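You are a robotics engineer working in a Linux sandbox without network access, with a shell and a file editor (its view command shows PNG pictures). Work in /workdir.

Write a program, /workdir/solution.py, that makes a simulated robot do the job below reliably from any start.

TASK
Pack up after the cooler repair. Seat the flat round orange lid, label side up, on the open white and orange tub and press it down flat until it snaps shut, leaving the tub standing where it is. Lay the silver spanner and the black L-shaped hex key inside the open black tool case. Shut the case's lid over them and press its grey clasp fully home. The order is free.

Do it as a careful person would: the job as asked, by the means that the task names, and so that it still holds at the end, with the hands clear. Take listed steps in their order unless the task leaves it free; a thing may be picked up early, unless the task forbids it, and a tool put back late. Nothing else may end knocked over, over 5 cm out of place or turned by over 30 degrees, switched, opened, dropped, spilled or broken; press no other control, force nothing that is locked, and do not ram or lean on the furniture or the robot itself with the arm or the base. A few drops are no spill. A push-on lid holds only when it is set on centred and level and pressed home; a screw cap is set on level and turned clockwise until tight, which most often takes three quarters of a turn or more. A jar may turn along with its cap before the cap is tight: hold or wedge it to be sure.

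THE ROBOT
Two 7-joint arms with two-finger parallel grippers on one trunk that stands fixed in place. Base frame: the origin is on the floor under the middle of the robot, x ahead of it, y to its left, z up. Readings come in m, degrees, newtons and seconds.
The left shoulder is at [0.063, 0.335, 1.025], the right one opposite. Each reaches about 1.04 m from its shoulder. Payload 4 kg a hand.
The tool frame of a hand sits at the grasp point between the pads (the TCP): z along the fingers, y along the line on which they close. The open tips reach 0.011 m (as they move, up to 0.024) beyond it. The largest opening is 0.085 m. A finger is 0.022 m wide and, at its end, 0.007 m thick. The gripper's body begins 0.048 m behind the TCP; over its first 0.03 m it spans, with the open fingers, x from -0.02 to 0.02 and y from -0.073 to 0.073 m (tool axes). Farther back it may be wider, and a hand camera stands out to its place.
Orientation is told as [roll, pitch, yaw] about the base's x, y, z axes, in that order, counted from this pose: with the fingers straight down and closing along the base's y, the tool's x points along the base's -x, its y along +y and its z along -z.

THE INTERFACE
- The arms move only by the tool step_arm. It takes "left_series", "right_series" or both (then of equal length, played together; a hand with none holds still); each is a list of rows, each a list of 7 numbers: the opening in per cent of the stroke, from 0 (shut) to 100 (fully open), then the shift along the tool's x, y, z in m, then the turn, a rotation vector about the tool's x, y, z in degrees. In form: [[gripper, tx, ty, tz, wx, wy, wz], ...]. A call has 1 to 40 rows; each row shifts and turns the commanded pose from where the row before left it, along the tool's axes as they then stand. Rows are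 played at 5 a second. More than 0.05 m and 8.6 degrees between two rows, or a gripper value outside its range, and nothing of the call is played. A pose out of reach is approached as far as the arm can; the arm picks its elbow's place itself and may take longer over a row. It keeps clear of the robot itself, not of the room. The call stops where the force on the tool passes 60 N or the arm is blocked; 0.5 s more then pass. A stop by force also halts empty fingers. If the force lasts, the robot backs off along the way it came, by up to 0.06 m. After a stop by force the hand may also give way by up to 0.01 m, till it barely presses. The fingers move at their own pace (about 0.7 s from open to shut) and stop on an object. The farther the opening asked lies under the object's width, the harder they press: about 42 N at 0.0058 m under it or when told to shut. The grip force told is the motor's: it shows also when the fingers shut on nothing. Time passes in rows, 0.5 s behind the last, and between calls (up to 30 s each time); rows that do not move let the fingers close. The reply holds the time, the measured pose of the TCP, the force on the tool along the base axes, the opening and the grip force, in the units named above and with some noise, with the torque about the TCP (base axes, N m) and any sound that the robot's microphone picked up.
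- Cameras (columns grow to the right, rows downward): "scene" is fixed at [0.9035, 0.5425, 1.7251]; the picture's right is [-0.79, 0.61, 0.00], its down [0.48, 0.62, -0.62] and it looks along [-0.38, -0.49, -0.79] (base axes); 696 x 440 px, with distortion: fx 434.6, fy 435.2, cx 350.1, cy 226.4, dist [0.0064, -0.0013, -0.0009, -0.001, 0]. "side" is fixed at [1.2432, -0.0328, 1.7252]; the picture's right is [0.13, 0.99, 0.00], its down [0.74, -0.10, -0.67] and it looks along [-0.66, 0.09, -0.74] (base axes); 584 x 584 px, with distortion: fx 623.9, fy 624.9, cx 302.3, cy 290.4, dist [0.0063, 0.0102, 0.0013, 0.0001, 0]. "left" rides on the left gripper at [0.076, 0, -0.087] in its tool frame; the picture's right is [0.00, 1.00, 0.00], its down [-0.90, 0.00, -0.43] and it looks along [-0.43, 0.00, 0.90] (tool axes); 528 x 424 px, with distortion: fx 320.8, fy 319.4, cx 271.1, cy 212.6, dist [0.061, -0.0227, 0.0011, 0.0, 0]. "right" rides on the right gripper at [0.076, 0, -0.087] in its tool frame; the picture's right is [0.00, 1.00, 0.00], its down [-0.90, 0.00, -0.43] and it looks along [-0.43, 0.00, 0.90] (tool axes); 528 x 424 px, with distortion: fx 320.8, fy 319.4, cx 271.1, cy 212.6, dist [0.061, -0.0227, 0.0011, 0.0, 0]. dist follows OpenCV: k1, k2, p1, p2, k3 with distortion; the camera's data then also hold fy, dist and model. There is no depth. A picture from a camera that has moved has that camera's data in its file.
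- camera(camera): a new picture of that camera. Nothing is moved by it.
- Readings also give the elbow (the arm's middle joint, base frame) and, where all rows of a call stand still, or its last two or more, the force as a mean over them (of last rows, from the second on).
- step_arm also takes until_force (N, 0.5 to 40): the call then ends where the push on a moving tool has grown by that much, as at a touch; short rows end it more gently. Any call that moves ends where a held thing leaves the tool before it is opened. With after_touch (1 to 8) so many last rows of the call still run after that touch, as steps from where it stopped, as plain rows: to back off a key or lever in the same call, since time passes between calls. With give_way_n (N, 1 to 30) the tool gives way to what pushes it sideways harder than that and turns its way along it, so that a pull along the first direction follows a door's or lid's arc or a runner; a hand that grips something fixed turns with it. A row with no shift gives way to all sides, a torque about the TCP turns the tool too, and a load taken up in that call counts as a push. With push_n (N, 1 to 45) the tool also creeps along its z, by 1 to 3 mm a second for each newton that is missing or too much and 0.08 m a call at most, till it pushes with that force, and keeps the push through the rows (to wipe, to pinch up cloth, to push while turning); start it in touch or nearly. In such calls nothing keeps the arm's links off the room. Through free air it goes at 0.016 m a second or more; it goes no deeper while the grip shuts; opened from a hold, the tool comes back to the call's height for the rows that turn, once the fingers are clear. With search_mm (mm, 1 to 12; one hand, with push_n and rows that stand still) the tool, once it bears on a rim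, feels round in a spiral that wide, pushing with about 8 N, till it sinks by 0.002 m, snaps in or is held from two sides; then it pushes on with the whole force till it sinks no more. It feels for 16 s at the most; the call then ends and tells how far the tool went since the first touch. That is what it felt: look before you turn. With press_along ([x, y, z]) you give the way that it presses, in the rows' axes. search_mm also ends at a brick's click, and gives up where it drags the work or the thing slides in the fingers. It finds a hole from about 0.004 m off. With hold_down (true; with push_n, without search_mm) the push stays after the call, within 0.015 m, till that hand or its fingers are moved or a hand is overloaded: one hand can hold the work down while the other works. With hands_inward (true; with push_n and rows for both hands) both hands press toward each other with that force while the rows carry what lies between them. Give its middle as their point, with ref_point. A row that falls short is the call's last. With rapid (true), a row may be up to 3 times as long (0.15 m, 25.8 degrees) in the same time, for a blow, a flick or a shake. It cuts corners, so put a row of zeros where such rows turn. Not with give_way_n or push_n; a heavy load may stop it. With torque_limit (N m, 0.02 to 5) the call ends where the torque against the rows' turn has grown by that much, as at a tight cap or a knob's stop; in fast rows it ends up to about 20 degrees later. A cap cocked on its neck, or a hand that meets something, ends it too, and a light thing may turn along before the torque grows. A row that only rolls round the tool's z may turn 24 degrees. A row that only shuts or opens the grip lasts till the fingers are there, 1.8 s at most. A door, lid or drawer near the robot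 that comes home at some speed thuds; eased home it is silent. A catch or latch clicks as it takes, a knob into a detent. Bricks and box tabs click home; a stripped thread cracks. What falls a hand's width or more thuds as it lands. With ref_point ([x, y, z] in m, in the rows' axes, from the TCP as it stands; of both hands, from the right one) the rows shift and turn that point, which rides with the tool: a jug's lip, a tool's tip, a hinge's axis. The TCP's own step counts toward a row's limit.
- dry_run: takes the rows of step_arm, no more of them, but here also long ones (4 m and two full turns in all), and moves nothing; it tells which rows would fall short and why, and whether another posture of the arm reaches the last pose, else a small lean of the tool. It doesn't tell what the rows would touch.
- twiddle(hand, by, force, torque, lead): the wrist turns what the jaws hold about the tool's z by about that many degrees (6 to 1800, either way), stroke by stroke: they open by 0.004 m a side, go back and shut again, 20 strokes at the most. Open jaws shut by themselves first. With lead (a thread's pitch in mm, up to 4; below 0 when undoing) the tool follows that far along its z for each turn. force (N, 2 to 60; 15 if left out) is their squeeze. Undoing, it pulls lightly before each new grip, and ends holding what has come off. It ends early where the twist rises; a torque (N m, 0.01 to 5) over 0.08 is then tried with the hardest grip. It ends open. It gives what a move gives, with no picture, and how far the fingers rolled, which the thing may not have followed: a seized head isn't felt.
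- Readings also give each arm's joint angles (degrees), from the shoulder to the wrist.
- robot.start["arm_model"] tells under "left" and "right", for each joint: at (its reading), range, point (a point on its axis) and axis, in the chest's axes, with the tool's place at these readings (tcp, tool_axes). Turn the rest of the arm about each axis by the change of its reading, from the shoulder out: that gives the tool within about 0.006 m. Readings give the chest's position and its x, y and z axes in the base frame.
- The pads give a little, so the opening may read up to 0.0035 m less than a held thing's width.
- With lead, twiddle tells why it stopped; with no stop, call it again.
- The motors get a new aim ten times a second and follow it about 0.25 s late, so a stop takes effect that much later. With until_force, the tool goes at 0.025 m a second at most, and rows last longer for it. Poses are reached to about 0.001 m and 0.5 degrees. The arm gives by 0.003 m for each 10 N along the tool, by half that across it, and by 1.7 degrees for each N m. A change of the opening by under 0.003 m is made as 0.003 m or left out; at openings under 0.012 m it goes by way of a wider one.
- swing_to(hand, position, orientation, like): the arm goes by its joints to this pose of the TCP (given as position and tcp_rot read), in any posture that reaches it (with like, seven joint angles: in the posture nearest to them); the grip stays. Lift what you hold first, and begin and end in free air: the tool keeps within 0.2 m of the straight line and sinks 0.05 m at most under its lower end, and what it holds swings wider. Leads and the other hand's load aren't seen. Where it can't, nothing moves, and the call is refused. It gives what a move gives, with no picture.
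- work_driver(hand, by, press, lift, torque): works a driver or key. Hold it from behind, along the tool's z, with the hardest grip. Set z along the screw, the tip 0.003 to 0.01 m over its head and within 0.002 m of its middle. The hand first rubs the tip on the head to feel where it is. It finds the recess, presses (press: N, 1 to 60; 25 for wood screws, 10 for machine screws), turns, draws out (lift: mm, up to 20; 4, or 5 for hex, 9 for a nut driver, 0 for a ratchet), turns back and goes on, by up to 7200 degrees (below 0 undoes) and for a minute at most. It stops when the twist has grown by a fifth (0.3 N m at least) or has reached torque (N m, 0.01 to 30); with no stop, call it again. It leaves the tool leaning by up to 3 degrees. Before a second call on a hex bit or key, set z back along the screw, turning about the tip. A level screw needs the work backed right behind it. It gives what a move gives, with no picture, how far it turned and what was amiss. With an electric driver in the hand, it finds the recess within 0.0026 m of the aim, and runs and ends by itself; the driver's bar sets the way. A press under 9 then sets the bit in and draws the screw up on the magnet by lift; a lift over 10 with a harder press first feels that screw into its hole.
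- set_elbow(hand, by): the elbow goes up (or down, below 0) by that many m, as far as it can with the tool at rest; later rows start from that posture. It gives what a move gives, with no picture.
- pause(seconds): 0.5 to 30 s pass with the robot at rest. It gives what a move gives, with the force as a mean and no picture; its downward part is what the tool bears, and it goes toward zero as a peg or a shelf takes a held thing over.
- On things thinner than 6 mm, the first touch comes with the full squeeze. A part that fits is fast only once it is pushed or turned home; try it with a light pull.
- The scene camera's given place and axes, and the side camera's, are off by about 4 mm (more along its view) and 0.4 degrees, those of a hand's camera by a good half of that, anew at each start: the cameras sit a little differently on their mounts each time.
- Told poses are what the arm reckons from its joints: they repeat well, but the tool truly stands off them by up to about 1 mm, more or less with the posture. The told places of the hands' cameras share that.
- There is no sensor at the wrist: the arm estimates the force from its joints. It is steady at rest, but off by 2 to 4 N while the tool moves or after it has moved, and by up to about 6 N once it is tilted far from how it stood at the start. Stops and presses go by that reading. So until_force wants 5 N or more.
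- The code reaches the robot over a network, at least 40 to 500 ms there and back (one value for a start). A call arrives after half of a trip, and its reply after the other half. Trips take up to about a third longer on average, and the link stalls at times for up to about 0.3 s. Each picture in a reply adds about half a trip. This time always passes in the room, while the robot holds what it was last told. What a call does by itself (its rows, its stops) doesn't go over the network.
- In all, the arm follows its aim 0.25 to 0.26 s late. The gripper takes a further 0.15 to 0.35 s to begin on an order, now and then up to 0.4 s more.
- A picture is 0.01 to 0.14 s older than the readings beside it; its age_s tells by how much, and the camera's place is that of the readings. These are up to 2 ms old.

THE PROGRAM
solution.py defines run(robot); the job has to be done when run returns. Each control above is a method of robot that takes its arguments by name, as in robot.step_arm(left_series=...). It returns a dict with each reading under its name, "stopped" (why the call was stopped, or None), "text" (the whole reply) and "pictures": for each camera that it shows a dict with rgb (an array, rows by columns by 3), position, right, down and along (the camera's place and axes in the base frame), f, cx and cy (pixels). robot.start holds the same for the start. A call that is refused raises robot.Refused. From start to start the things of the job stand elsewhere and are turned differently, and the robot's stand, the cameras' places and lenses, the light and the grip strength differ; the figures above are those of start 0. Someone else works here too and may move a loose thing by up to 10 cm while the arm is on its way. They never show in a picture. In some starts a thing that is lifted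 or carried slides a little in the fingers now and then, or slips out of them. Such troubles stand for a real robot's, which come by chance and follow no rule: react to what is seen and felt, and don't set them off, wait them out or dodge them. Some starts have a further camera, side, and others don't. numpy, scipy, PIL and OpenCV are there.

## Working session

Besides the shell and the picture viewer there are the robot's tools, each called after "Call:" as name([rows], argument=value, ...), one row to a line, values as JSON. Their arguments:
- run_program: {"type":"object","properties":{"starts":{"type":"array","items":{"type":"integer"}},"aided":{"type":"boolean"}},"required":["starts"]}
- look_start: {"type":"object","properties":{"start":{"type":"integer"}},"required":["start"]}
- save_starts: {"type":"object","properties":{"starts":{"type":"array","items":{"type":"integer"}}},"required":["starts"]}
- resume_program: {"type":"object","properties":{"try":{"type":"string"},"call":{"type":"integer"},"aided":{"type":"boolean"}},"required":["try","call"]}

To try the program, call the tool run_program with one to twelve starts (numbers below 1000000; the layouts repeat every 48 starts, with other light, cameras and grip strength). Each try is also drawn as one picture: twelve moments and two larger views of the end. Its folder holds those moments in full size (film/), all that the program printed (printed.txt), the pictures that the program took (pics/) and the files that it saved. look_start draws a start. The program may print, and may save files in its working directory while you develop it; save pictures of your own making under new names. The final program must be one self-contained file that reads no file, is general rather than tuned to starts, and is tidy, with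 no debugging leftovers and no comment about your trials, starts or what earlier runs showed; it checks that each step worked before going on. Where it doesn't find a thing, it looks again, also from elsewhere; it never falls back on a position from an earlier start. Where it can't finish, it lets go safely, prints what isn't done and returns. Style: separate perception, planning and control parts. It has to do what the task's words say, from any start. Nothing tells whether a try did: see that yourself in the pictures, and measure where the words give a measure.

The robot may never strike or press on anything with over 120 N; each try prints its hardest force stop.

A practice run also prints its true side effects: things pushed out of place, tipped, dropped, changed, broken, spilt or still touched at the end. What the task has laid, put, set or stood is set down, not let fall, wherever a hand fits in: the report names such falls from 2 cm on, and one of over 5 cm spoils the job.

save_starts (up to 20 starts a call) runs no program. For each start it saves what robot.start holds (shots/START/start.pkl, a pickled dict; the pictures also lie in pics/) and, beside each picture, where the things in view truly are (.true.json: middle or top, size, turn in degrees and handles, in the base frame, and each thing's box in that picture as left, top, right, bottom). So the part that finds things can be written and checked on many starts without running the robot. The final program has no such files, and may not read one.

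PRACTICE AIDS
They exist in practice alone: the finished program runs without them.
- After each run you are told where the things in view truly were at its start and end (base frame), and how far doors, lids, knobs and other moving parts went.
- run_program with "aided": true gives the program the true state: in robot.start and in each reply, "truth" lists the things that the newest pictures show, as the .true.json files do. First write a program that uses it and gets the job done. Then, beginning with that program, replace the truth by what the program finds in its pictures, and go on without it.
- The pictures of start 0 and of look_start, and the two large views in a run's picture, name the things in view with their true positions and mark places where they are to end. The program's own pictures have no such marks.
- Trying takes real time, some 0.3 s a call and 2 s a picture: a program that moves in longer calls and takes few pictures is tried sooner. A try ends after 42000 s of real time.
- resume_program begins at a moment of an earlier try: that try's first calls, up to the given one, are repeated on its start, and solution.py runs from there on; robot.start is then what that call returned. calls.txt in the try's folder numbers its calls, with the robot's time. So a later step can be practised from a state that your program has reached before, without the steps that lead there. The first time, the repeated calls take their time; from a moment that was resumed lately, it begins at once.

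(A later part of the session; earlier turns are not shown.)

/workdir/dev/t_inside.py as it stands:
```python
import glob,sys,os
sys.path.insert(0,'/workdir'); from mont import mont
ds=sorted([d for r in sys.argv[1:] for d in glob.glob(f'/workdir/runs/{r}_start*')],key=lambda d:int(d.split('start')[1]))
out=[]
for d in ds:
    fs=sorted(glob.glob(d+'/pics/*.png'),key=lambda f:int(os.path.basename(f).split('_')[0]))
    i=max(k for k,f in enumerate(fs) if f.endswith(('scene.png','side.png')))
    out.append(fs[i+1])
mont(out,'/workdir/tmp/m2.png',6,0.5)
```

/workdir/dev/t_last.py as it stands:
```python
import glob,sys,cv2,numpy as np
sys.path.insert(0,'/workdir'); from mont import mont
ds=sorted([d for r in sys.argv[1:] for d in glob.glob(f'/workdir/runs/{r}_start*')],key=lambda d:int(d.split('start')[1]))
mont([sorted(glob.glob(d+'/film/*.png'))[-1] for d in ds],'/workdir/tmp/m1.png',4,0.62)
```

Call:
run_program(starts=[216,217,218,219,220,221,222,223,224,225,226,227])

```text
start 216: the program ran to its end; ended at 421 s after 229 calls; force stops 0; side effects: none; picture: runs/064_start216/film.png
truly, at the start (base frame, m): hand cleaner tub middle [0.672, 0.416, 0.925], turned 157.0 degrees; spanner middle [0.801, -0.303, 0.883], turned 90.0 degrees; tool case top [0.631, -0.038, 0.884], turned 153.0 degrees; hex key middle [0.569, -0.33, 0.882], turned 142.0 degrees; tool case lid middle [0.725, -0.087, 1.01], turned to 92.1 degrees (shut 0.0, open 105.0); tool case clasp middle [0.527, 0.016, 0.889], turned to 75.0 degrees (shut 0.0, open 75.0)
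truly, at the end (base frame, m): hand cleaner tub middle [0.672, 0.416, 0.925], turned 157.0 degrees; spanner middle [0.632, -0.019, 0.887], turned 37.0 degrees; tool case top [0.636, -0.039, 0.884], turned 153.0 degrees; hex key middle [0.661, -0.091, 0.886], turned -142.0 degrees; tool case lid middle [0.636, -0.038, 0.91], turned to -0.0 degrees (shut 0.0, open 105.0); tool case clasp middle [0.539, 0.012, 0.905], turned to 0.0 degrees (shut 0.0, open 75.0); lid middle [0.672, 0.416, 0.968], turned -91.0 degrees
truly, parts that move: tool case lid turns from 0 (shut) to 105 (open) degrees: 92.1 at the start, -0 to 104.7 on the way, -0 at the end; tool case clasp turns from 0 (shut) to 75 (open) degrees: 75 at the start, -0 to 75 on the way, 0 at the end; cooler latch turns from 0 (shut) to 90 (open) degrees: -0 at the start, -0 to -0 on the way, -0 at the end; cooler lid turns from 0 (shut) to 100 (open) degrees: -0 at the start, -0 to -0 on the way, -0 at the end; plain end carrying handle turns from 0 (shut) to 168 (open) degrees: -0 at the start, -0 to -0 on the way, -0 at the end
done

start 217: the program ran to its end; ended at 408 s after 242 calls; force stops 0; side effects: none; picture: runs/064_start217/film.png
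truly, at the start (base frame, m): hand cleaner tub middle [0.603, 0.463, 0.925], turned 72.0 degrees; spanner middle [0.656, -0.245, 0.883], turned -58.0 degrees; tool case top [0.77, 0.08, 0.884], turned 73.0 degrees; hex key middle [0.658, -0.399, 0.882], turned 166.0 degrees; tool case lid middle [0.739, -0.022, 1.01], turned to 92.1 degrees (shut 0.0, open 105.0); tool case clasp middle [0.804, 0.192, 0.889], turned to 75.0 degrees (shut 0.0, open 75.0); lid middle [0.52, 0.27, 0.885], turned -90.0 degrees
truly, at the end (base frame, m): hand cleaner tub middle [0.603, 0.463, 0.925], turned 72.0 degrees; spanner middle [0.75, 0.097, 0.887], turned 17.0 degrees; tool case top [0.77, 0.078, 0.884], turned 73.0 degrees; hex key middle [0.778, 0.047, 0.886], turned -164.0 degrees; tool case lid middle [0.77, 0.078, 0.91], turned to -0.0 degrees (shut 0.0, open 105.0); tool case clasp middle [0.803, 0.183, 0.905], turned to 0.0 degrees (shut 0.0, open 75.0); lid middle [0.603, 0.463, 0.968], turned -79.0 degrees
truly, parts that move: tool case lid turns from 0 (shut) to 105 (open) degrees: 92.1 at the start, -0 to 101.4 on the way, -0 at the end; tool case clasp turns from 0 (shut) to 75 (open) degrees: 75 at the start, -0 to 75 on the way, 0 at the end; cooler latch turns from 0 (shut) to 90 (open) degrees: -0 at the start, -0 to -0 on the way, -0 at the end; plain end carrying handle turns from 0 (shut) to 168 (open) degrees: -0 at the start, -0 to -0 on the way, -0 at the end; cooler lid turns from 0 (shut) to 100 (open) degrees: -0 at the start, -0 to -0 on the way, -0 at the end
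done

start 218: the program ran to its end; ended at 360 s after 211 calls; force stops 0; side effects: none; picture: runs/064_start218/film.png
truly, at the start (base frame, m): hand cleaner tub middle [0.879, 0.077, 0.925], turned -20.0 degrees; spanner middle [0.709, -0.494, 0.883], turned -89.0 degrees; tool case top [0.648, -0.11, 0.884], turned -89.0 degrees; hex key middle [0.586, -0.574, 0.882], turned -69.0 degrees; tool case lid middle [0.646, -0.004, 1.01], turned to 92.1 degrees (shut 0.0, open 105.0); tool case clasp middle [0.651, -0.228, 0.889], turned to 75.0 degrees (shut 0.0, open 75.0)
truly, at the end (base frame, m): hand cleaner tub middle [0.883, 0.076, 0.925], turned -20.0 degrees; spanner middle [0.657, -0.139, 0.887], turned -15.0 degrees; tool case top [0.655, -0.108, 0.884], turned -89.0 degrees; hex key middle [0.656, -0.061, 0.886], turned -24.0 degrees; tool case lid middle [0.655, -0.109, 0.91], turned to -0.0 degrees (shut 0.0, open 105.0); tool case clasp middle [0.657, -0.218, 0.905], turned to 0.0 degrees (shut 0.0, open 75.0)
truly, parts that move: tool case lid turns from 0 (shut) to 105 (open) degrees: 92.1 at the start, -0 to 105 on the way, -0 at the end; tool case clasp turns from 0 (shut) to 75 (open) degrees: 75 at the start, -0 to 75 on the way, 0 at the end; cooler latch turns from 0 (shut) to 90 (open) degrees: -0 at the start, -0 to -0 on the way, -0 at the end; cooler lid turns from 0 (shut) to 100 (open) degrees: -0 at the start, -0 to -0 on the way, -0 at the end; plain end carrying handle turns from 0 (shut) to 168 (open) degrees: -0 at the start, -0 to -0 on the way, -0 at the end
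done

start 219: the program ran to its end; ended at 483 s after 223 calls; force stops 0; side effects: none; picture: runs/064_start219/film.png
truly, at the start (base frame, m): hand cleaner tub middle [0.752, 0.16, 0.925], turned 12.0 degrees; spanner middle [0.672, -0.455, 0.883], turned -135.0 degrees; tool case top [0.522, 0.037, 0.884], turned -87.0 degrees; hex key middle [0.529, -0.427, 0.882], turned 134.0 degrees; tool case lid middle [0.516, 0.143, 1.01], turned to 92.1 degrees (shut 0.0, open 105.0); tool case clasp middle [0.529, -0.081, 0.889], turned to 75.0 degrees (shut 0.0, open 75.0); tool case middle [0.504, 0.033, 0.893], turned -87.0 degrees
truly, at the end (base frame, m): hand cleaner tub middle [0.752, 0.16, 0.925], turned 12.0 degrees; spanner middle [0.538, 0.022, 0.887], turned -148.0 degrees; tool case top [0.526, 0.039, 0.884], turned -86.0 degrees; hex key middle [0.481, 0.049, 0.886], turned -164.0 degrees; tool case lid middle [0.526, 0.038, 0.91], turned to -0.0 degrees (shut 0.0, open 105.0); tool case clasp middle [0.534, -0.071, 0.905], turned to 0.0 degrees (shut 0.0, open 75.0)
truly, parts that move: tool case lid turns from 0 (shut) to 105 (open) degrees: 92.1 at the start, -0 to 105 on the way, -0 at the end; tool case clasp turns from 0 (shut) to 75 (open) degrees: 75 at the start, -0 to 75 on the way, 0 at the end; cooler latch turns from 0 (shut) to 90 (open) degrees: -0 at the start, -0 to -0 on the way, -0 at the end; cooler lid turns from 0 (shut) to 100 (open) degrees: -0 at the start, -0 to -0 on the way, -0 at the end; plain end carrying handle turns from 0 (shut) to 168 (open) degrees: -0 at the start, -0 to -0 on the way, -0 at the end
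done

start 220: the program ran to its end; ended at 429 s after 244 calls; force stops 0; side effects: none; picture: runs/064_start220/film.png
truly, at the start (base frame, m): hand cleaner tub middle [0.796, 0.093, 0.925], turned 20.0 degrees; spanner middle [0.793, -0.439, 0.883], turned -34.0 degrees; tool case top [0.542, -0.103, 0.884], turned 6.0 degrees; hex key middle [0.514, -0.475, 0.882], turned 35.0 degrees; tool case lid middle [0.436, -0.115, 1.01], turned to 92.1 degrees (shut 0.0, open 105.0); tool case clasp middle [0.659, -0.09, 0.889], turned to 75.0 degrees (shut 0.0, open 75.0); tool case middle [0.547, -0.121, 0.893], turned 6.0 degrees
truly, at the end (base frame, m): hand cleaner tub middle [0.796, 0.093, 0.925], turned 20.0 degrees; spanner middle [0.576, -0.103, 0.887], turned -78.0 degrees; tool case top [0.543, -0.107, 0.884], turned 6.0 degrees; hex key middle [0.516, -0.13, 0.886], turned 95.0 degrees; tool case lid middle [0.544, -0.107, 0.91], turned to -0.0 degrees (shut 0.0, open 105.0); tool case clasp middle [0.653, -0.095, 0.905], turned to 0.0 degrees (shut 0.0, open 75.0)
truly, parts that move: tool case lid turns from 0 (shut) to 105 (open) degrees: 92.1 at the start, -0 to 105 on the way, -0 at the end; tool case clasp turns from 0 (shut) to 75 (open) degrees: 75 at the start, -0 to 75 on the way, 0 at the end; cooler latch turns from 0 (shut) to 90 (open) degrees: -0 at the start, -0 to -0 on the way, -0 at the end; cooler lid turns from 0 (shut) to 100 (open) degrees: -0 at the start, -0 to -0 on the way, -0 at the end; plain end carrying handle turns from 0 (shut) to 168 (open) degrees: -0 at the start, -0 to -0 on the way, -0 at the end
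setback: the right arm was stopped: stopped in row 5 (right hand): the held thing left the tool; the commanded pose is now the measured one
setback: the spanner is not in the fingers
done

start 221: the program ran to its end; ended at 676 s after 320 calls; force stops 0; side effects: none; picture: runs/064_start221/film.png
truly, at the start (base frame, m): hand cleaner tub middle [0.513, 0.427, 0.925], turned -102.0 degrees; spanner middle [0.589, -0.489, 0.883], turned 116.0 degrees; tool case top [0.517, 0.074, 0.884], turned -51.0 degrees; hex key middle [0.424, -0.154, 0.882], turned 13.0 degrees; tool case lid middle [0.45, 0.157, 1.01], turned to 92.1 degrees (shut 0.0, open 105.0); tool case clasp middle [0.591, -0.018, 0.889], turned to 75.0 degrees (shut 0.0, open 75.0); lid middle [0.37, 0.32, 0.885], turned -90.0 degrees; tool case middle [0.505, 0.06, 0.893], turned -51.0 degrees
truly, at the end (base frame, m): hand cleaner tub middle [0.513, 0.427, 0.925], turned -102.0 degrees; spanner middle [0.492, 0.06, 0.887], turned 84.0 degrees; tool case top [0.519, 0.076, 0.884], turned -53.0 degrees; hex key middle [0.558, 0.123, 0.886], turned 86.0 degrees; tool case lid middle [0.519, 0.076, 0.91], turned to -0.0 degrees (shut 0.0, open 105.0); tool case clasp middle [0.585, -0.012, 0.905], turned to 0.0 degrees (shut 0.0, open 75.0); lid middle [0.513, 0.427, 0.968], turned -70.0 degrees
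truly, parts that move: tool case lid turns from 0 (shut) to 105 (open) degrees: 92.1 at the start, -0 to 105 on the way, -0 at the end; tool case clasp turns from 0 (shut) to 75 (open) degrees: 75 at the start, -0 to 75 on the way, 0 at the end; cooler latch turns from 0 (shut) to 90 (open) degrees: -0 at the start, -0 to -0 on the way, -0 at the end; cooler lid turns from 0 (shut) to 100 (open) degrees: -0 at the start, -0 to -0 on the way, -0 at the end; drain end carrying handle turns from 0 (shut) to 168 (open) degrees: -0 at the start, -0 to -0 on the way, -0 at the end; plain end carrying handle turns from 0 (shut) to 168 (open) degrees: -0 at the start, -0 to -0 on the way, -0 at the end
setback: the bench is not seen
setback: the left arm was stopped: stopped in row 9 (left hand): the held thing left the tool; the commanded pose is now the measured one
done

start 222: the program ran to its end; ended at 438 s after 237 calls; force stops 0; side effects: none; picture: runs/064_start222/film.png
truly, at the start (base frame, m): hand cleaner tub middle [0.69, 0.326, 0.925], turned 33.0 degrees; spanner middle [0.579, -0.331, 0.883], turned -28.0 degrees; tool case top [0.641, -0.015, 0.884], turned -4.0 degrees; hex key middle [0.74, -0.345, 0.882], turned 141.0 degrees; tool case lid middle [0.535, -0.008, 1.01], turned to 92.1 degrees (shut 0.0, open 105.0); tool case clasp middle [0.758, -0.024, 0.889], turned to 75.0 degrees (shut 0.0, open 75.0)
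truly, at the end (base frame, m): hand cleaner tub middle [0.69, 0.326, 0.925], turned 33.0 degrees; spanner middle [0.643, -0.061, 0.887], turned -43.0 degrees; tool case top [0.643, -0.014, 0.884], turned -5.0 degrees; hex key middle [0.693, 0.004, 0.886], turned -114.0 degrees; tool case lid middle [0.644, -0.014, 0.91], turned to -0.0 degrees (shut 0.0, open 105.0); tool case clasp middle [0.753, -0.023, 0.905], turned to 0.0 degrees (shut 0.0, open 75.0)
truly, parts that move: tool case lid turns from 0 (shut) to 105 (open) degrees: 92.1 at the start, -0 to 92.2 on the way, -0 at the end; tool case clasp turns from 0 (shut) to 75 (open) degrees: 75 at the start, -0 to 75 on the way, 0 at the end; cooler latch turns from 0 (shut) to 90 (open) degrees: -0 at the start, -0 to -0 on the way, -0 at the end; plain end carrying handle turns from 0 (shut) to 168 (open) degrees: -0 at the start, -0 to -0 on the way, -0 at the end; cooler lid turns from 0 (shut) to 100 (open) degrees: -0 at the start, -0 to -0 on the way, -0 at the end
done

start 223: the program ran to its end; ended at 359 s after 205 calls; force stops 0; side effects: none; picture: runs/064_start223/film.png
truly, at the start (base frame, m): hand cleaner tub middle [0.661, 0.399, 0.925], turned -168.0 degrees; spanner middle [0.751, -0.298, 0.883], turned 61.0 degrees; tool case top [0.56, -0.043, 0.884], turned -87.0 degrees; hex key middle [0.652, -0.54, 0.882], turned -89.0 degrees; tool case lid middle [0.553, 0.086, 1.006], turned to 105.0 degrees (shut 0.0, open 105.0); tool case clasp middle [0.567, -0.16, 0.889], turned to 75.0 degrees (shut 0.0, open 75.0); tool case middle [0.542, -0.047, 0.893], turned -87.0 degrees
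truly, at the end (base frame, m): hand cleaner tub middle [0.661, 0.399, 0.925], turned -168.0 degrees; spanner middle [0.58, -0.056, 0.887], turned 31.0 degrees; tool case top [0.564, -0.042, 0.884], turned -87.0 degrees; hex key middle [0.551, 0.008, 0.886], turned 32.0 degrees; tool case lid middle [0.564, -0.042, 0.91], turned to -0.0 degrees (shut 0.0, open 105.0); tool case clasp middle [0.57, -0.152, 0.905], turned to 0.0 degrees (shut 0.0, open 75.0); lid middle [0.661, 0.399, 0.968], turned -91.0 degrees
truly, parts that move: tool case lid turns from 0 (shut) to 105 (open) degrees: 105 at the start, -0 to 105 on the way, -0 at the end; tool case clasp turns from 0 (shut) to 75 (open) degrees: 75 at the start, -0 to 75 on the way, 0 at the end; cooler latch turns from 0 (shut) to 90 (open) degrees: -0 at the start, -0 to -0 on the way, -0 at the end; cooler lid turns from 0 (shut) to 100 (open) degrees: -0 at the start, -0 to -0 on the way, -0 at the end; plain end carrying handle turns from 0 (shut) to 168 (open) degrees: -0 at the start, -0 to -0 on the way, -0 at the end
done

start 224: the program ran to its end; ended at 475 s after 238 calls; force stops 0; side effects: none; picture: runs/064_start224/film.png
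truly, at the start (base frame, m): hand cleaner tub middle [0.724, 0.35, 0.925], turned 0.0 degrees; spanner middle [0.485, -0.149, 0.883], turned -19.0 degrees; tool case top [0.768, 0.097, 0.884], turned -3.0 degrees; hex key middle [0.685, -0.182, 0.882], turned -40.0 degrees; tool case lid middle [0.663, 0.103, 1.01], turned to 91.5 degrees (shut 0.0, open 105.0); tool case clasp middle [0.886, 0.09, 0.889], turned to 75.0 degrees (shut 0.0, open 75.0)
truly, at the end (base frame, m): hand cleaner tub middle [0.725, 0.35, 0.925], turned 0.0 degrees; spanner middle [0.776, 0.082, 0.887], turned -65.0 degrees; tool case top [0.771, 0.096, 0.884], turned -5.0 degrees; hex key middle [0.796, 0.186, 0.886], turned -27.0 degrees; tool case lid middle [0.772, 0.096, 0.91], turned to -0.0 degrees (shut 0.0, open 105.0); tool case clasp middle [0.881, 0.087, 0.905], turned to 0.0 degrees (shut 0.0, open 75.0)
truly, parts that move: tool case lid turns from 0 (shut) to 105 (open) degrees: 91.5 at the start, -0 to 105 on the way, -0 at the end; tool case clasp turns from 0 (shut) to 75 (open) degrees: 75 at the start, -0 to 75 on the way, 0 at the end; cooler latch turns from 0 (shut) to 90 (open) degrees: -0 at the start, -0 to -0 on the way, -0 at the end; plain end carrying handle turns from 0 (shut) to 168 (open) degrees: -0 at the start, -0 to -0 on the way, -0 at the end; cooler lid turns from 0 (shut) to 100 (open) degrees: -0 at the start, -0 to -0 on the way, -0 at the end
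done

start 225: the program ran to its end; ended at 454 s after 270 calls; force stops 0; side effects: none; picture: runs/064_start225/film.png
truly, at the start (base frame, m): hand cleaner tub middle [0.723, 0.261, 0.925], turned -167.0 degrees; spanner middle [0.772, -0.469, 0.883], turned -10.0 degrees; tool case top [0.647, -0.053, 0.884], turned -87.0 degrees; hex key middle [0.638, -0.425, 0.882], turned -105.0 degrees; tool case lid middle [0.642, 0.053, 1.01], turned to 92.1 degrees (shut 0.0, open 105.0); tool case clasp middle [0.653, -0.171, 0.889], turned to 75.0 degrees (shut 0.0, open 75.0)
truly, at the end (base frame, m): hand cleaner tub middle [0.723, 0.261, 0.925], turned -167.0 degrees; spanner middle [0.657, -0.089, 0.887], turned 0.0 degrees; tool case top [0.653, -0.049, 0.884], turned -88.0 degrees; hex key middle [0.652, -0.013, 0.886], turned -4.0 degrees; tool case lid middle [0.653, -0.05, 0.91], turned to -0.0 degrees (shut 0.0, open 105.0); tool case clasp middle [0.657, -0.159, 0.905], turned to 0.0 degrees (shut 0.0, open 75.0)
truly, parts that move: tool case lid turns from 0 (shut) to 105 (open) degrees: 92.1 at the start, -0 to 105 on the way, -0 at the end; tool case clasp turns from 0 (shut) to 75 (open) degrees: 75 at the start, -0 to 75 on the way, 0 at the end; cooler latch turns from 0 (shut) to 90 (open) degrees: -0 at the start, -0 to -0 on the way, -0 at the end; cooler lid turns from 0 (shut) to 100 (open) degrees: -0 at the start, -0 to -0 on the way, -0 at the end; plain end carrying handle turns from 0 (shut) to 168 (open) degrees: -0 at the start, -0 to -0 on the way, -0 at the end
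setback: the right arm was stopped: stopped in row 7 (right hand): the held thing left the tool; the commanded pose is now the measured one
setback: the right arm was stopped: stopped in row 8 (right hand): the held thing left the tool; the commanded pose is now the measured one
setback: the right arm was stopped: stopped in row 7 (right hand): the held thing left the tool; the commanded pose is now the measured one
done

start 226: the program ran to its end; ended at 495 s after 256 calls; force stops 0; side effects: none; picture: runs/064_start226/film.png
truly, at the start (base frame, m): hand cleaner tub middle [0.785, 0.169, 0.925], turned 163.0 degrees; spanner middle [0.76, -0.167, 0.883], turned -86.0 degrees; tool case top [0.582, -0.098, 0.884], turned 14.0 degrees; hex key middle [0.672, -0.526, 0.882], turned -63.0 degrees; tool case lid middle [0.479, -0.124, 1.01], turned to 92.1 degrees (shut 0.0, open 105.0); tool case clasp middle [0.696, -0.07, 0.889], turned to 75.0 degrees (shut 0.0, open 75.0); tool case middle [0.589, -0.115, 0.893], turned 14.0 degrees
truly, at the end (base frame, m): hand cleaner tub middle [0.785, 0.169, 0.925], turned 163.0 degrees; spanner middle [0.611, -0.097, 0.887], turned -84.0 degrees; tool case top [0.583, -0.103, 0.884], turned 14.0 degrees; hex key middle [0.545, -0.082, 0.886], turned 87.0 degrees; tool case lid middle [0.583, -0.103, 0.91], turned to -0.0 degrees (shut 0.0, open 105.0); tool case clasp middle [0.689, -0.077, 0.905], turned to 0.0 degrees (shut 0.0, open 75.0)
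truly, parts that move: tool case lid turns from 0 (shut) to 105 (open) degrees: 92.1 at the start, -0 to 105 on the way, -0 at the end; tool case clasp turns from 0 (shut) to 75 (open) degrees: 75 at the start, -0 to 75 on the way, 0 at the end; plain end carrying handle turns from 0 (shut) to 168 (open) degrees: -0 at the start, -0 to -0 on the way, -0 at the end; cooler latch turns from 0 (shut) to 90 (open) degrees: -0 at the start, -0 to -0 on the way, -0 at the end; cooler lid turns from 0 (shut) to 100 (open) degrees: -0 at the start, -0 to -0 on the way, -0 at the end
done

start 227: the program ran to its end; ended at 377 s after 224 calls; force stops 0; side effects: none; picture: runs/064_start227/film.png
truly, at the start (base frame, m): hand cleaner tub middle [0.654, 0.451, 0.925], turned -176.0 degrees; spanner middle [0.801, -0.441, 0.883], turned -27.0 degrees; tool case top [0.713, 0.042, 0.884], turned -112.0 degrees; hex key middle [0.552, -0.348, 0.882], turned -172.0 degrees; tool case lid middle [0.753, 0.14, 1.01], turned to 92.1 degrees (shut 0.0, open 105.0); tool case clasp middle [0.668, -0.067, 0.889], turned to 75.0 degrees (shut 0.0, open 75.0); lid middle [0.52, 0.27, 0.885], turned -90.0 degrees
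truly, at the end (base frame, m): hand cleaner tub middle [0.654, 0.451, 0.925], turned -176.0 degrees; spanner middle [0.69, 0.007, 0.887], turned -27.0 degrees; tool case top [0.72, 0.044, 0.884], turned -113.0 degrees; hex key middle [0.721, 0.062, 0.886], turned 173.0 degrees; tool case lid middle [0.72, 0.044, 0.91], turned to -0.0 degrees (shut 0.0, open 105.0); tool case clasp middle [0.678, -0.058, 0.905], turned to 0.0 degrees (shut 0.0, open 75.0); lid middle [0.654, 0.451, 0.968], turned -77.0 degrees
truly, parts that move: tool case lid turns from 0 (shut) to 105 (open) degrees: 92.1 at the start, -0 to 105 on the way, -0 at the end; tool case clasp turns from 0 (shut) to 75 (open) degrees: 75 at the start, -0 to 75 on the way, 0 at the end; cooler latch turns from 0 (shut) to 90 (open) degrees: -0 at the start, -0 to -0 on the way, -0 at the end; cooler lid turns from 0 (shut) to 100 (open) degrees: -0 at the start, -0 to -0 on the way, -0 at the end; plain end carrying handle turns from 0 (shut) to 168 (open) degrees: -0 at the start, -0 to -0 on the way, -0 at the end
setback: the hex key is not in the fingers
done
```

```bash
cd /workdir && python3 - <<'E'
import glob,collections,re
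T=collections.defaultdict(list)
for d in sorted(glob.glob('runs/0[56]*_start*')):
    r=int(d[5:8]); n=int(d.split('start')[1])
    if r<53 or r==60: continue
    try: t=open(d+'/printed.txt').read()
    except: continue
    T[n%48].append(f"{n}:{t.count('held thing left')+t.count('not in the fingers')+t.count('slipped')}")
print(' | '.join(f"L{k} "+' '.join(v) for k,v in sorted(T.items())))
E
python3 dev/t_inside.py 064; python3 dev/t_last.py 064; python3 - <<'E'
import cv2,numpy as np
a,b=cv2.imread('/workdir/tmp/m2.png'),cv2.imread('/workdir/tmp/m1.png'); w=min(a.shape[1],b.shape[1])
cv2.imwrite('/workdir/tmp/m1.png',np.vstack([a[:,:w],b[:,:w]]))
E
```

```text
L0 96:0 192:1 | L1 97:0 193:1 | L2 98:0 194:0 | L3 99:2 195:0 | L4 100:0 196:0 | L5 101:1 197:0 | L6 102:0 198:1 | L7 103:0 199:0 | L8 56:0 104:0 200:0 | L9 57:0 105:0 201:2 | L10 58:1 106:1 202:1 | L11 59:4 107:2 203:0 | L12 60:0 108:0 204:0 | L13 61:0 109:0 205:1 | L14 62:1 110:1 158:1 206:1 | L15 63:1 111:1 159:1 207:2 | L16 64:0 112:0 208:1 | L17 65:1 113:0 209:2 | L18 66:0 114:0 210:0 | L19 67:0 115:0 211:1 | L20 68:0 116:0 212:0 | L21 69:1 117:2 213:0 | L22 70:1 118:0 214:0 | L23 71:2 119:4 215:1 | L24 72:1 120:0 216:0 | L25 73:2 121:0 217:0 | L26 74:1 122:0 218:0 | L27 75:2 123:0 219:0 | L28 76:0 220:2 | L29 77:1 125:0 221:1 | L30 78:0 126:0 222:0 | L31 79:1 223:0 | L32 32:0 80:0 224:0 | L33 81:0 225:3 | L34 82:1 226:0 | L35 83:0 227:1 | L36 36:0 | L37 37:0 | L38 38:2 38:2 86:1 | L39 39:1 | L40 40:1 | L41 41:0 | L42 42:0 | L43 43:3 | L44 44:1 | L45 45:2 | L46 46:0 46:0 94:0 | L47 47:0
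```

View /workdir/tmp/m1.png

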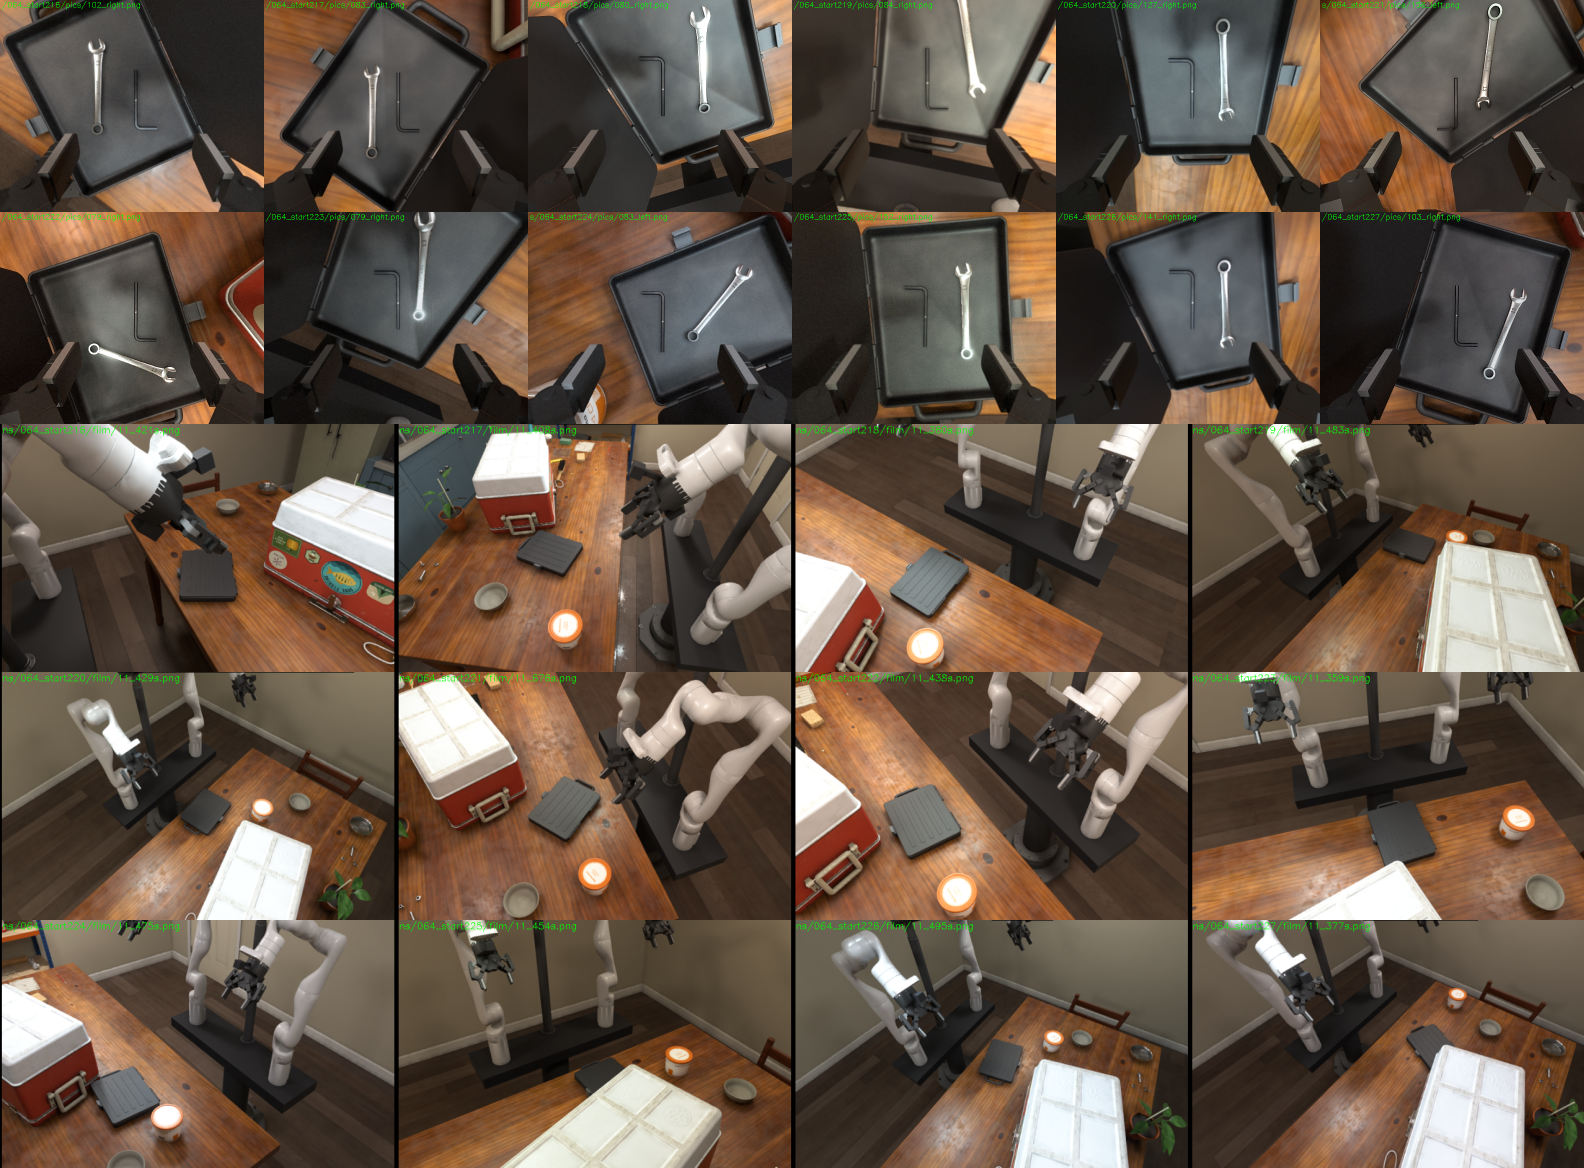

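```bash
cd /workdir && for n in 58 106 202 62 110 158 206 63 111 159 207 71 119 215 38 86 225; do for d in runs/0[56]*_start$n; do r=${d:5:3}; [ $((10#$r)) -ge 53 ] && [ $r != 060 ] && echo "L$((n%48)) $d: $(grep setback $d/printed.txt | sed -E 's/setback: //; s/the (right|left) (hand|arm) was stopped: stopped//; s/: the held.*//' | tr '\n' ';')"; done; done; grep -n "def tool_grip_pose" -A62 src/p3*.py
```

```text
L10 runs/054_start58: the hex key is not in the fingers;the case is not seen from close by;
L10 runs/057_start106: the hex key is not in the fingers;
L10 runs/062_start202: the spanner is not in the fingers;
L14 runs/054_start62: the spanner is not in the fingers;
L14 runs/057_start110:  in row 6 (right hand);the case is not seen from close by;
L14 runs/058_start158: the spanner is not in the fingers;
L14 runs/063_start206: the hex key is not in the fingers;
L15 runs/054_start63:  in row 7 (right hand);
L15 runs/057_start111:  in row 7 (right hand);the tub is not where it was;the lid is not seen;
L15 runs/058_start159: the spanner is not in the fingers;
L15 runs/063_start207:  in row 7 (right hand); in row 9 (right hand);
L23 runs/055_start71: the spanner is not where it was; in row 6 (right hand); in row 7 (right hand);
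L23 runs/058_start119:  in row 7 (right hand);the spanner is not where it was; in row 7 (right hand);the spanner is not in the fingers; in row 7 (right hand);
L23 runs/063_start215:  in row 7 (right hand);
L38 runs/059_start38: the spanner is not in the fingers; in row 9 (right hand);
L38 runs/061_start38:  in row 14 (right hand); in row 6 (right hand);
L38 runs/061_start86:  in row 7 (left hand);
L33 runs/064_start225:  in row 7 (right hand); in row 8 (right hand); in row 7 (right hand);
422:def tool_grip_pose(tool, lean, side, off_middle):
423-    R = tool_axes(leaning(lean, tool.yaw), side * tool.axes[:, 0])
424-    return tip_on(tool.at(off_middle, 0, tool.level), R, tool.kind.grip_width)
425-
426-
427-def lifted_tool(tool, grip):
428-    return shifted(grip, (CARRY_HEIGHT - tool.level) * UP)
429-
430-
431-def tool_grip_options(tool, scene):
432-    """A flat tool is held by the whole ends of upright fingers, or by their corners: not in between.
433-
434-    At the case, it is held off its middle if that keeps the fingers clear of the walls and of what lies inside.
435-    """
436-    case, opening = scene.case, tool_opening(tool.kind)
437-    at_case = case.tray().distance(tool.origin) < 0.03
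438-    in_the_way = case.walls() + [other.block() for other in scene.stowed.values()]
439-    (start, _), (end, _), _ = tool.kind.bars[0]
440-    places = [x for x in (0, -0.014, 0.014, -0.028, 0.028, -0.042, 0.042)
441-              if start + 0.01 < x < end - 0.007 and case.level_at(tool.at(x, 0, 0)) == tool.level] if at_case else [0]
442-    for off_middle, lean, side in itertools.product(places, (0, -22, 22, -28, 28, -35, 35), (1, -1)):
443-        grip = tool_grip_pose(tool, lean, side, off_middle)
444-        fingers = carried(hand_balls(opening)[:FINGER_BALLS], [grip])[0]
445-        room = min((block.distance(fingers[:, :3]) - fingers[:, 3]).min() for block in in_the_way)
446-        for hand in HANDS if room > 0.002 else ():
447-            yield Option(abs(lean) / 40 + 15 * abs(off_middle) + 80 * max(0.008 - room, 0), hand,
448-                         [backed_off(grip, 0.11), grip, lifted_tool(tool, grip)], opening,
449-                         ("bench", "case") if at_case else ("bench",), lean=lean, side=side, off_middle=off_middle)
450-
451-
452-def tool_load(tool, grip):
453-    """Balls for the held tool, in the hand's axes."""
454-    centres = (tool.outline() + UP * (tool.level + 0.003) - grip.p) @ grip.R
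455-    return np.column_stack([centres, np.full(len(centres), 0.011)])
456-
457-
458-def carrying_ways(case, a, b):
459-    """Corner points of ways between two poses: straight, or else round an end of the case's lid, or over it."""
460-    def rises(R):
461-        """Straight up, or back along the fingers."""
462-        return [(OVER_LID - CARRY_HEIGHT) * way / way[2] for way in (UP, R[:, 2])]
463-
464-    yield [a.p, b.p]
465-    if case.lid().distance(np.linspace(a.p, b.p, 12)).min() < 0.15:
466-        hinge, height = Case.HINGE[0], a.p[2] - BENCH
467-        faces = [np.sign((pose.p - case.origin) @ case.axes[:, 0] - hinge) for pose in (a, b)]
468-        for side, gap in itertools.product((1, -1), (0.06, 0.09, 0.125)):
469-            corners = [case.at(hinge + 0.6 * gap * face, side * (Case.HALF[1] + gap), height) for face in faces]
470-            yield [a.p, *corners, b.p]
471-        starts = [a.p] + [case.at(hinge - 0.12, y, height) for y in (-0.06, 0.06)]
472-        for start, up, down in itertools.product(starts, rises(a.R), rises(b.R)):
473-            yield [a.p, start, start + up, b.p + down, b.p]
474-
475-
476-def fall_risk(bench, corners):
477-    """What a slip on this way would cost: a thing that falls far may bounce off the bench."""
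478-    points = np.linspace(corners[:-1], corners[1:], 8)
479-    heights = points[..., 2] - BENCH
480-    near_edge = np.clip(1 - bench.depth(points) / (0.04 + 0.5 * heights), 0, 1.5)
481-    return (0.5 + 5 * heights + 30 * near_edge ** 2).mean(0) @ np.linalg.norm(np.diff(corners, axis=0), axis=1)
482-
483-
484-def turning_along(corners, R, angle):
```

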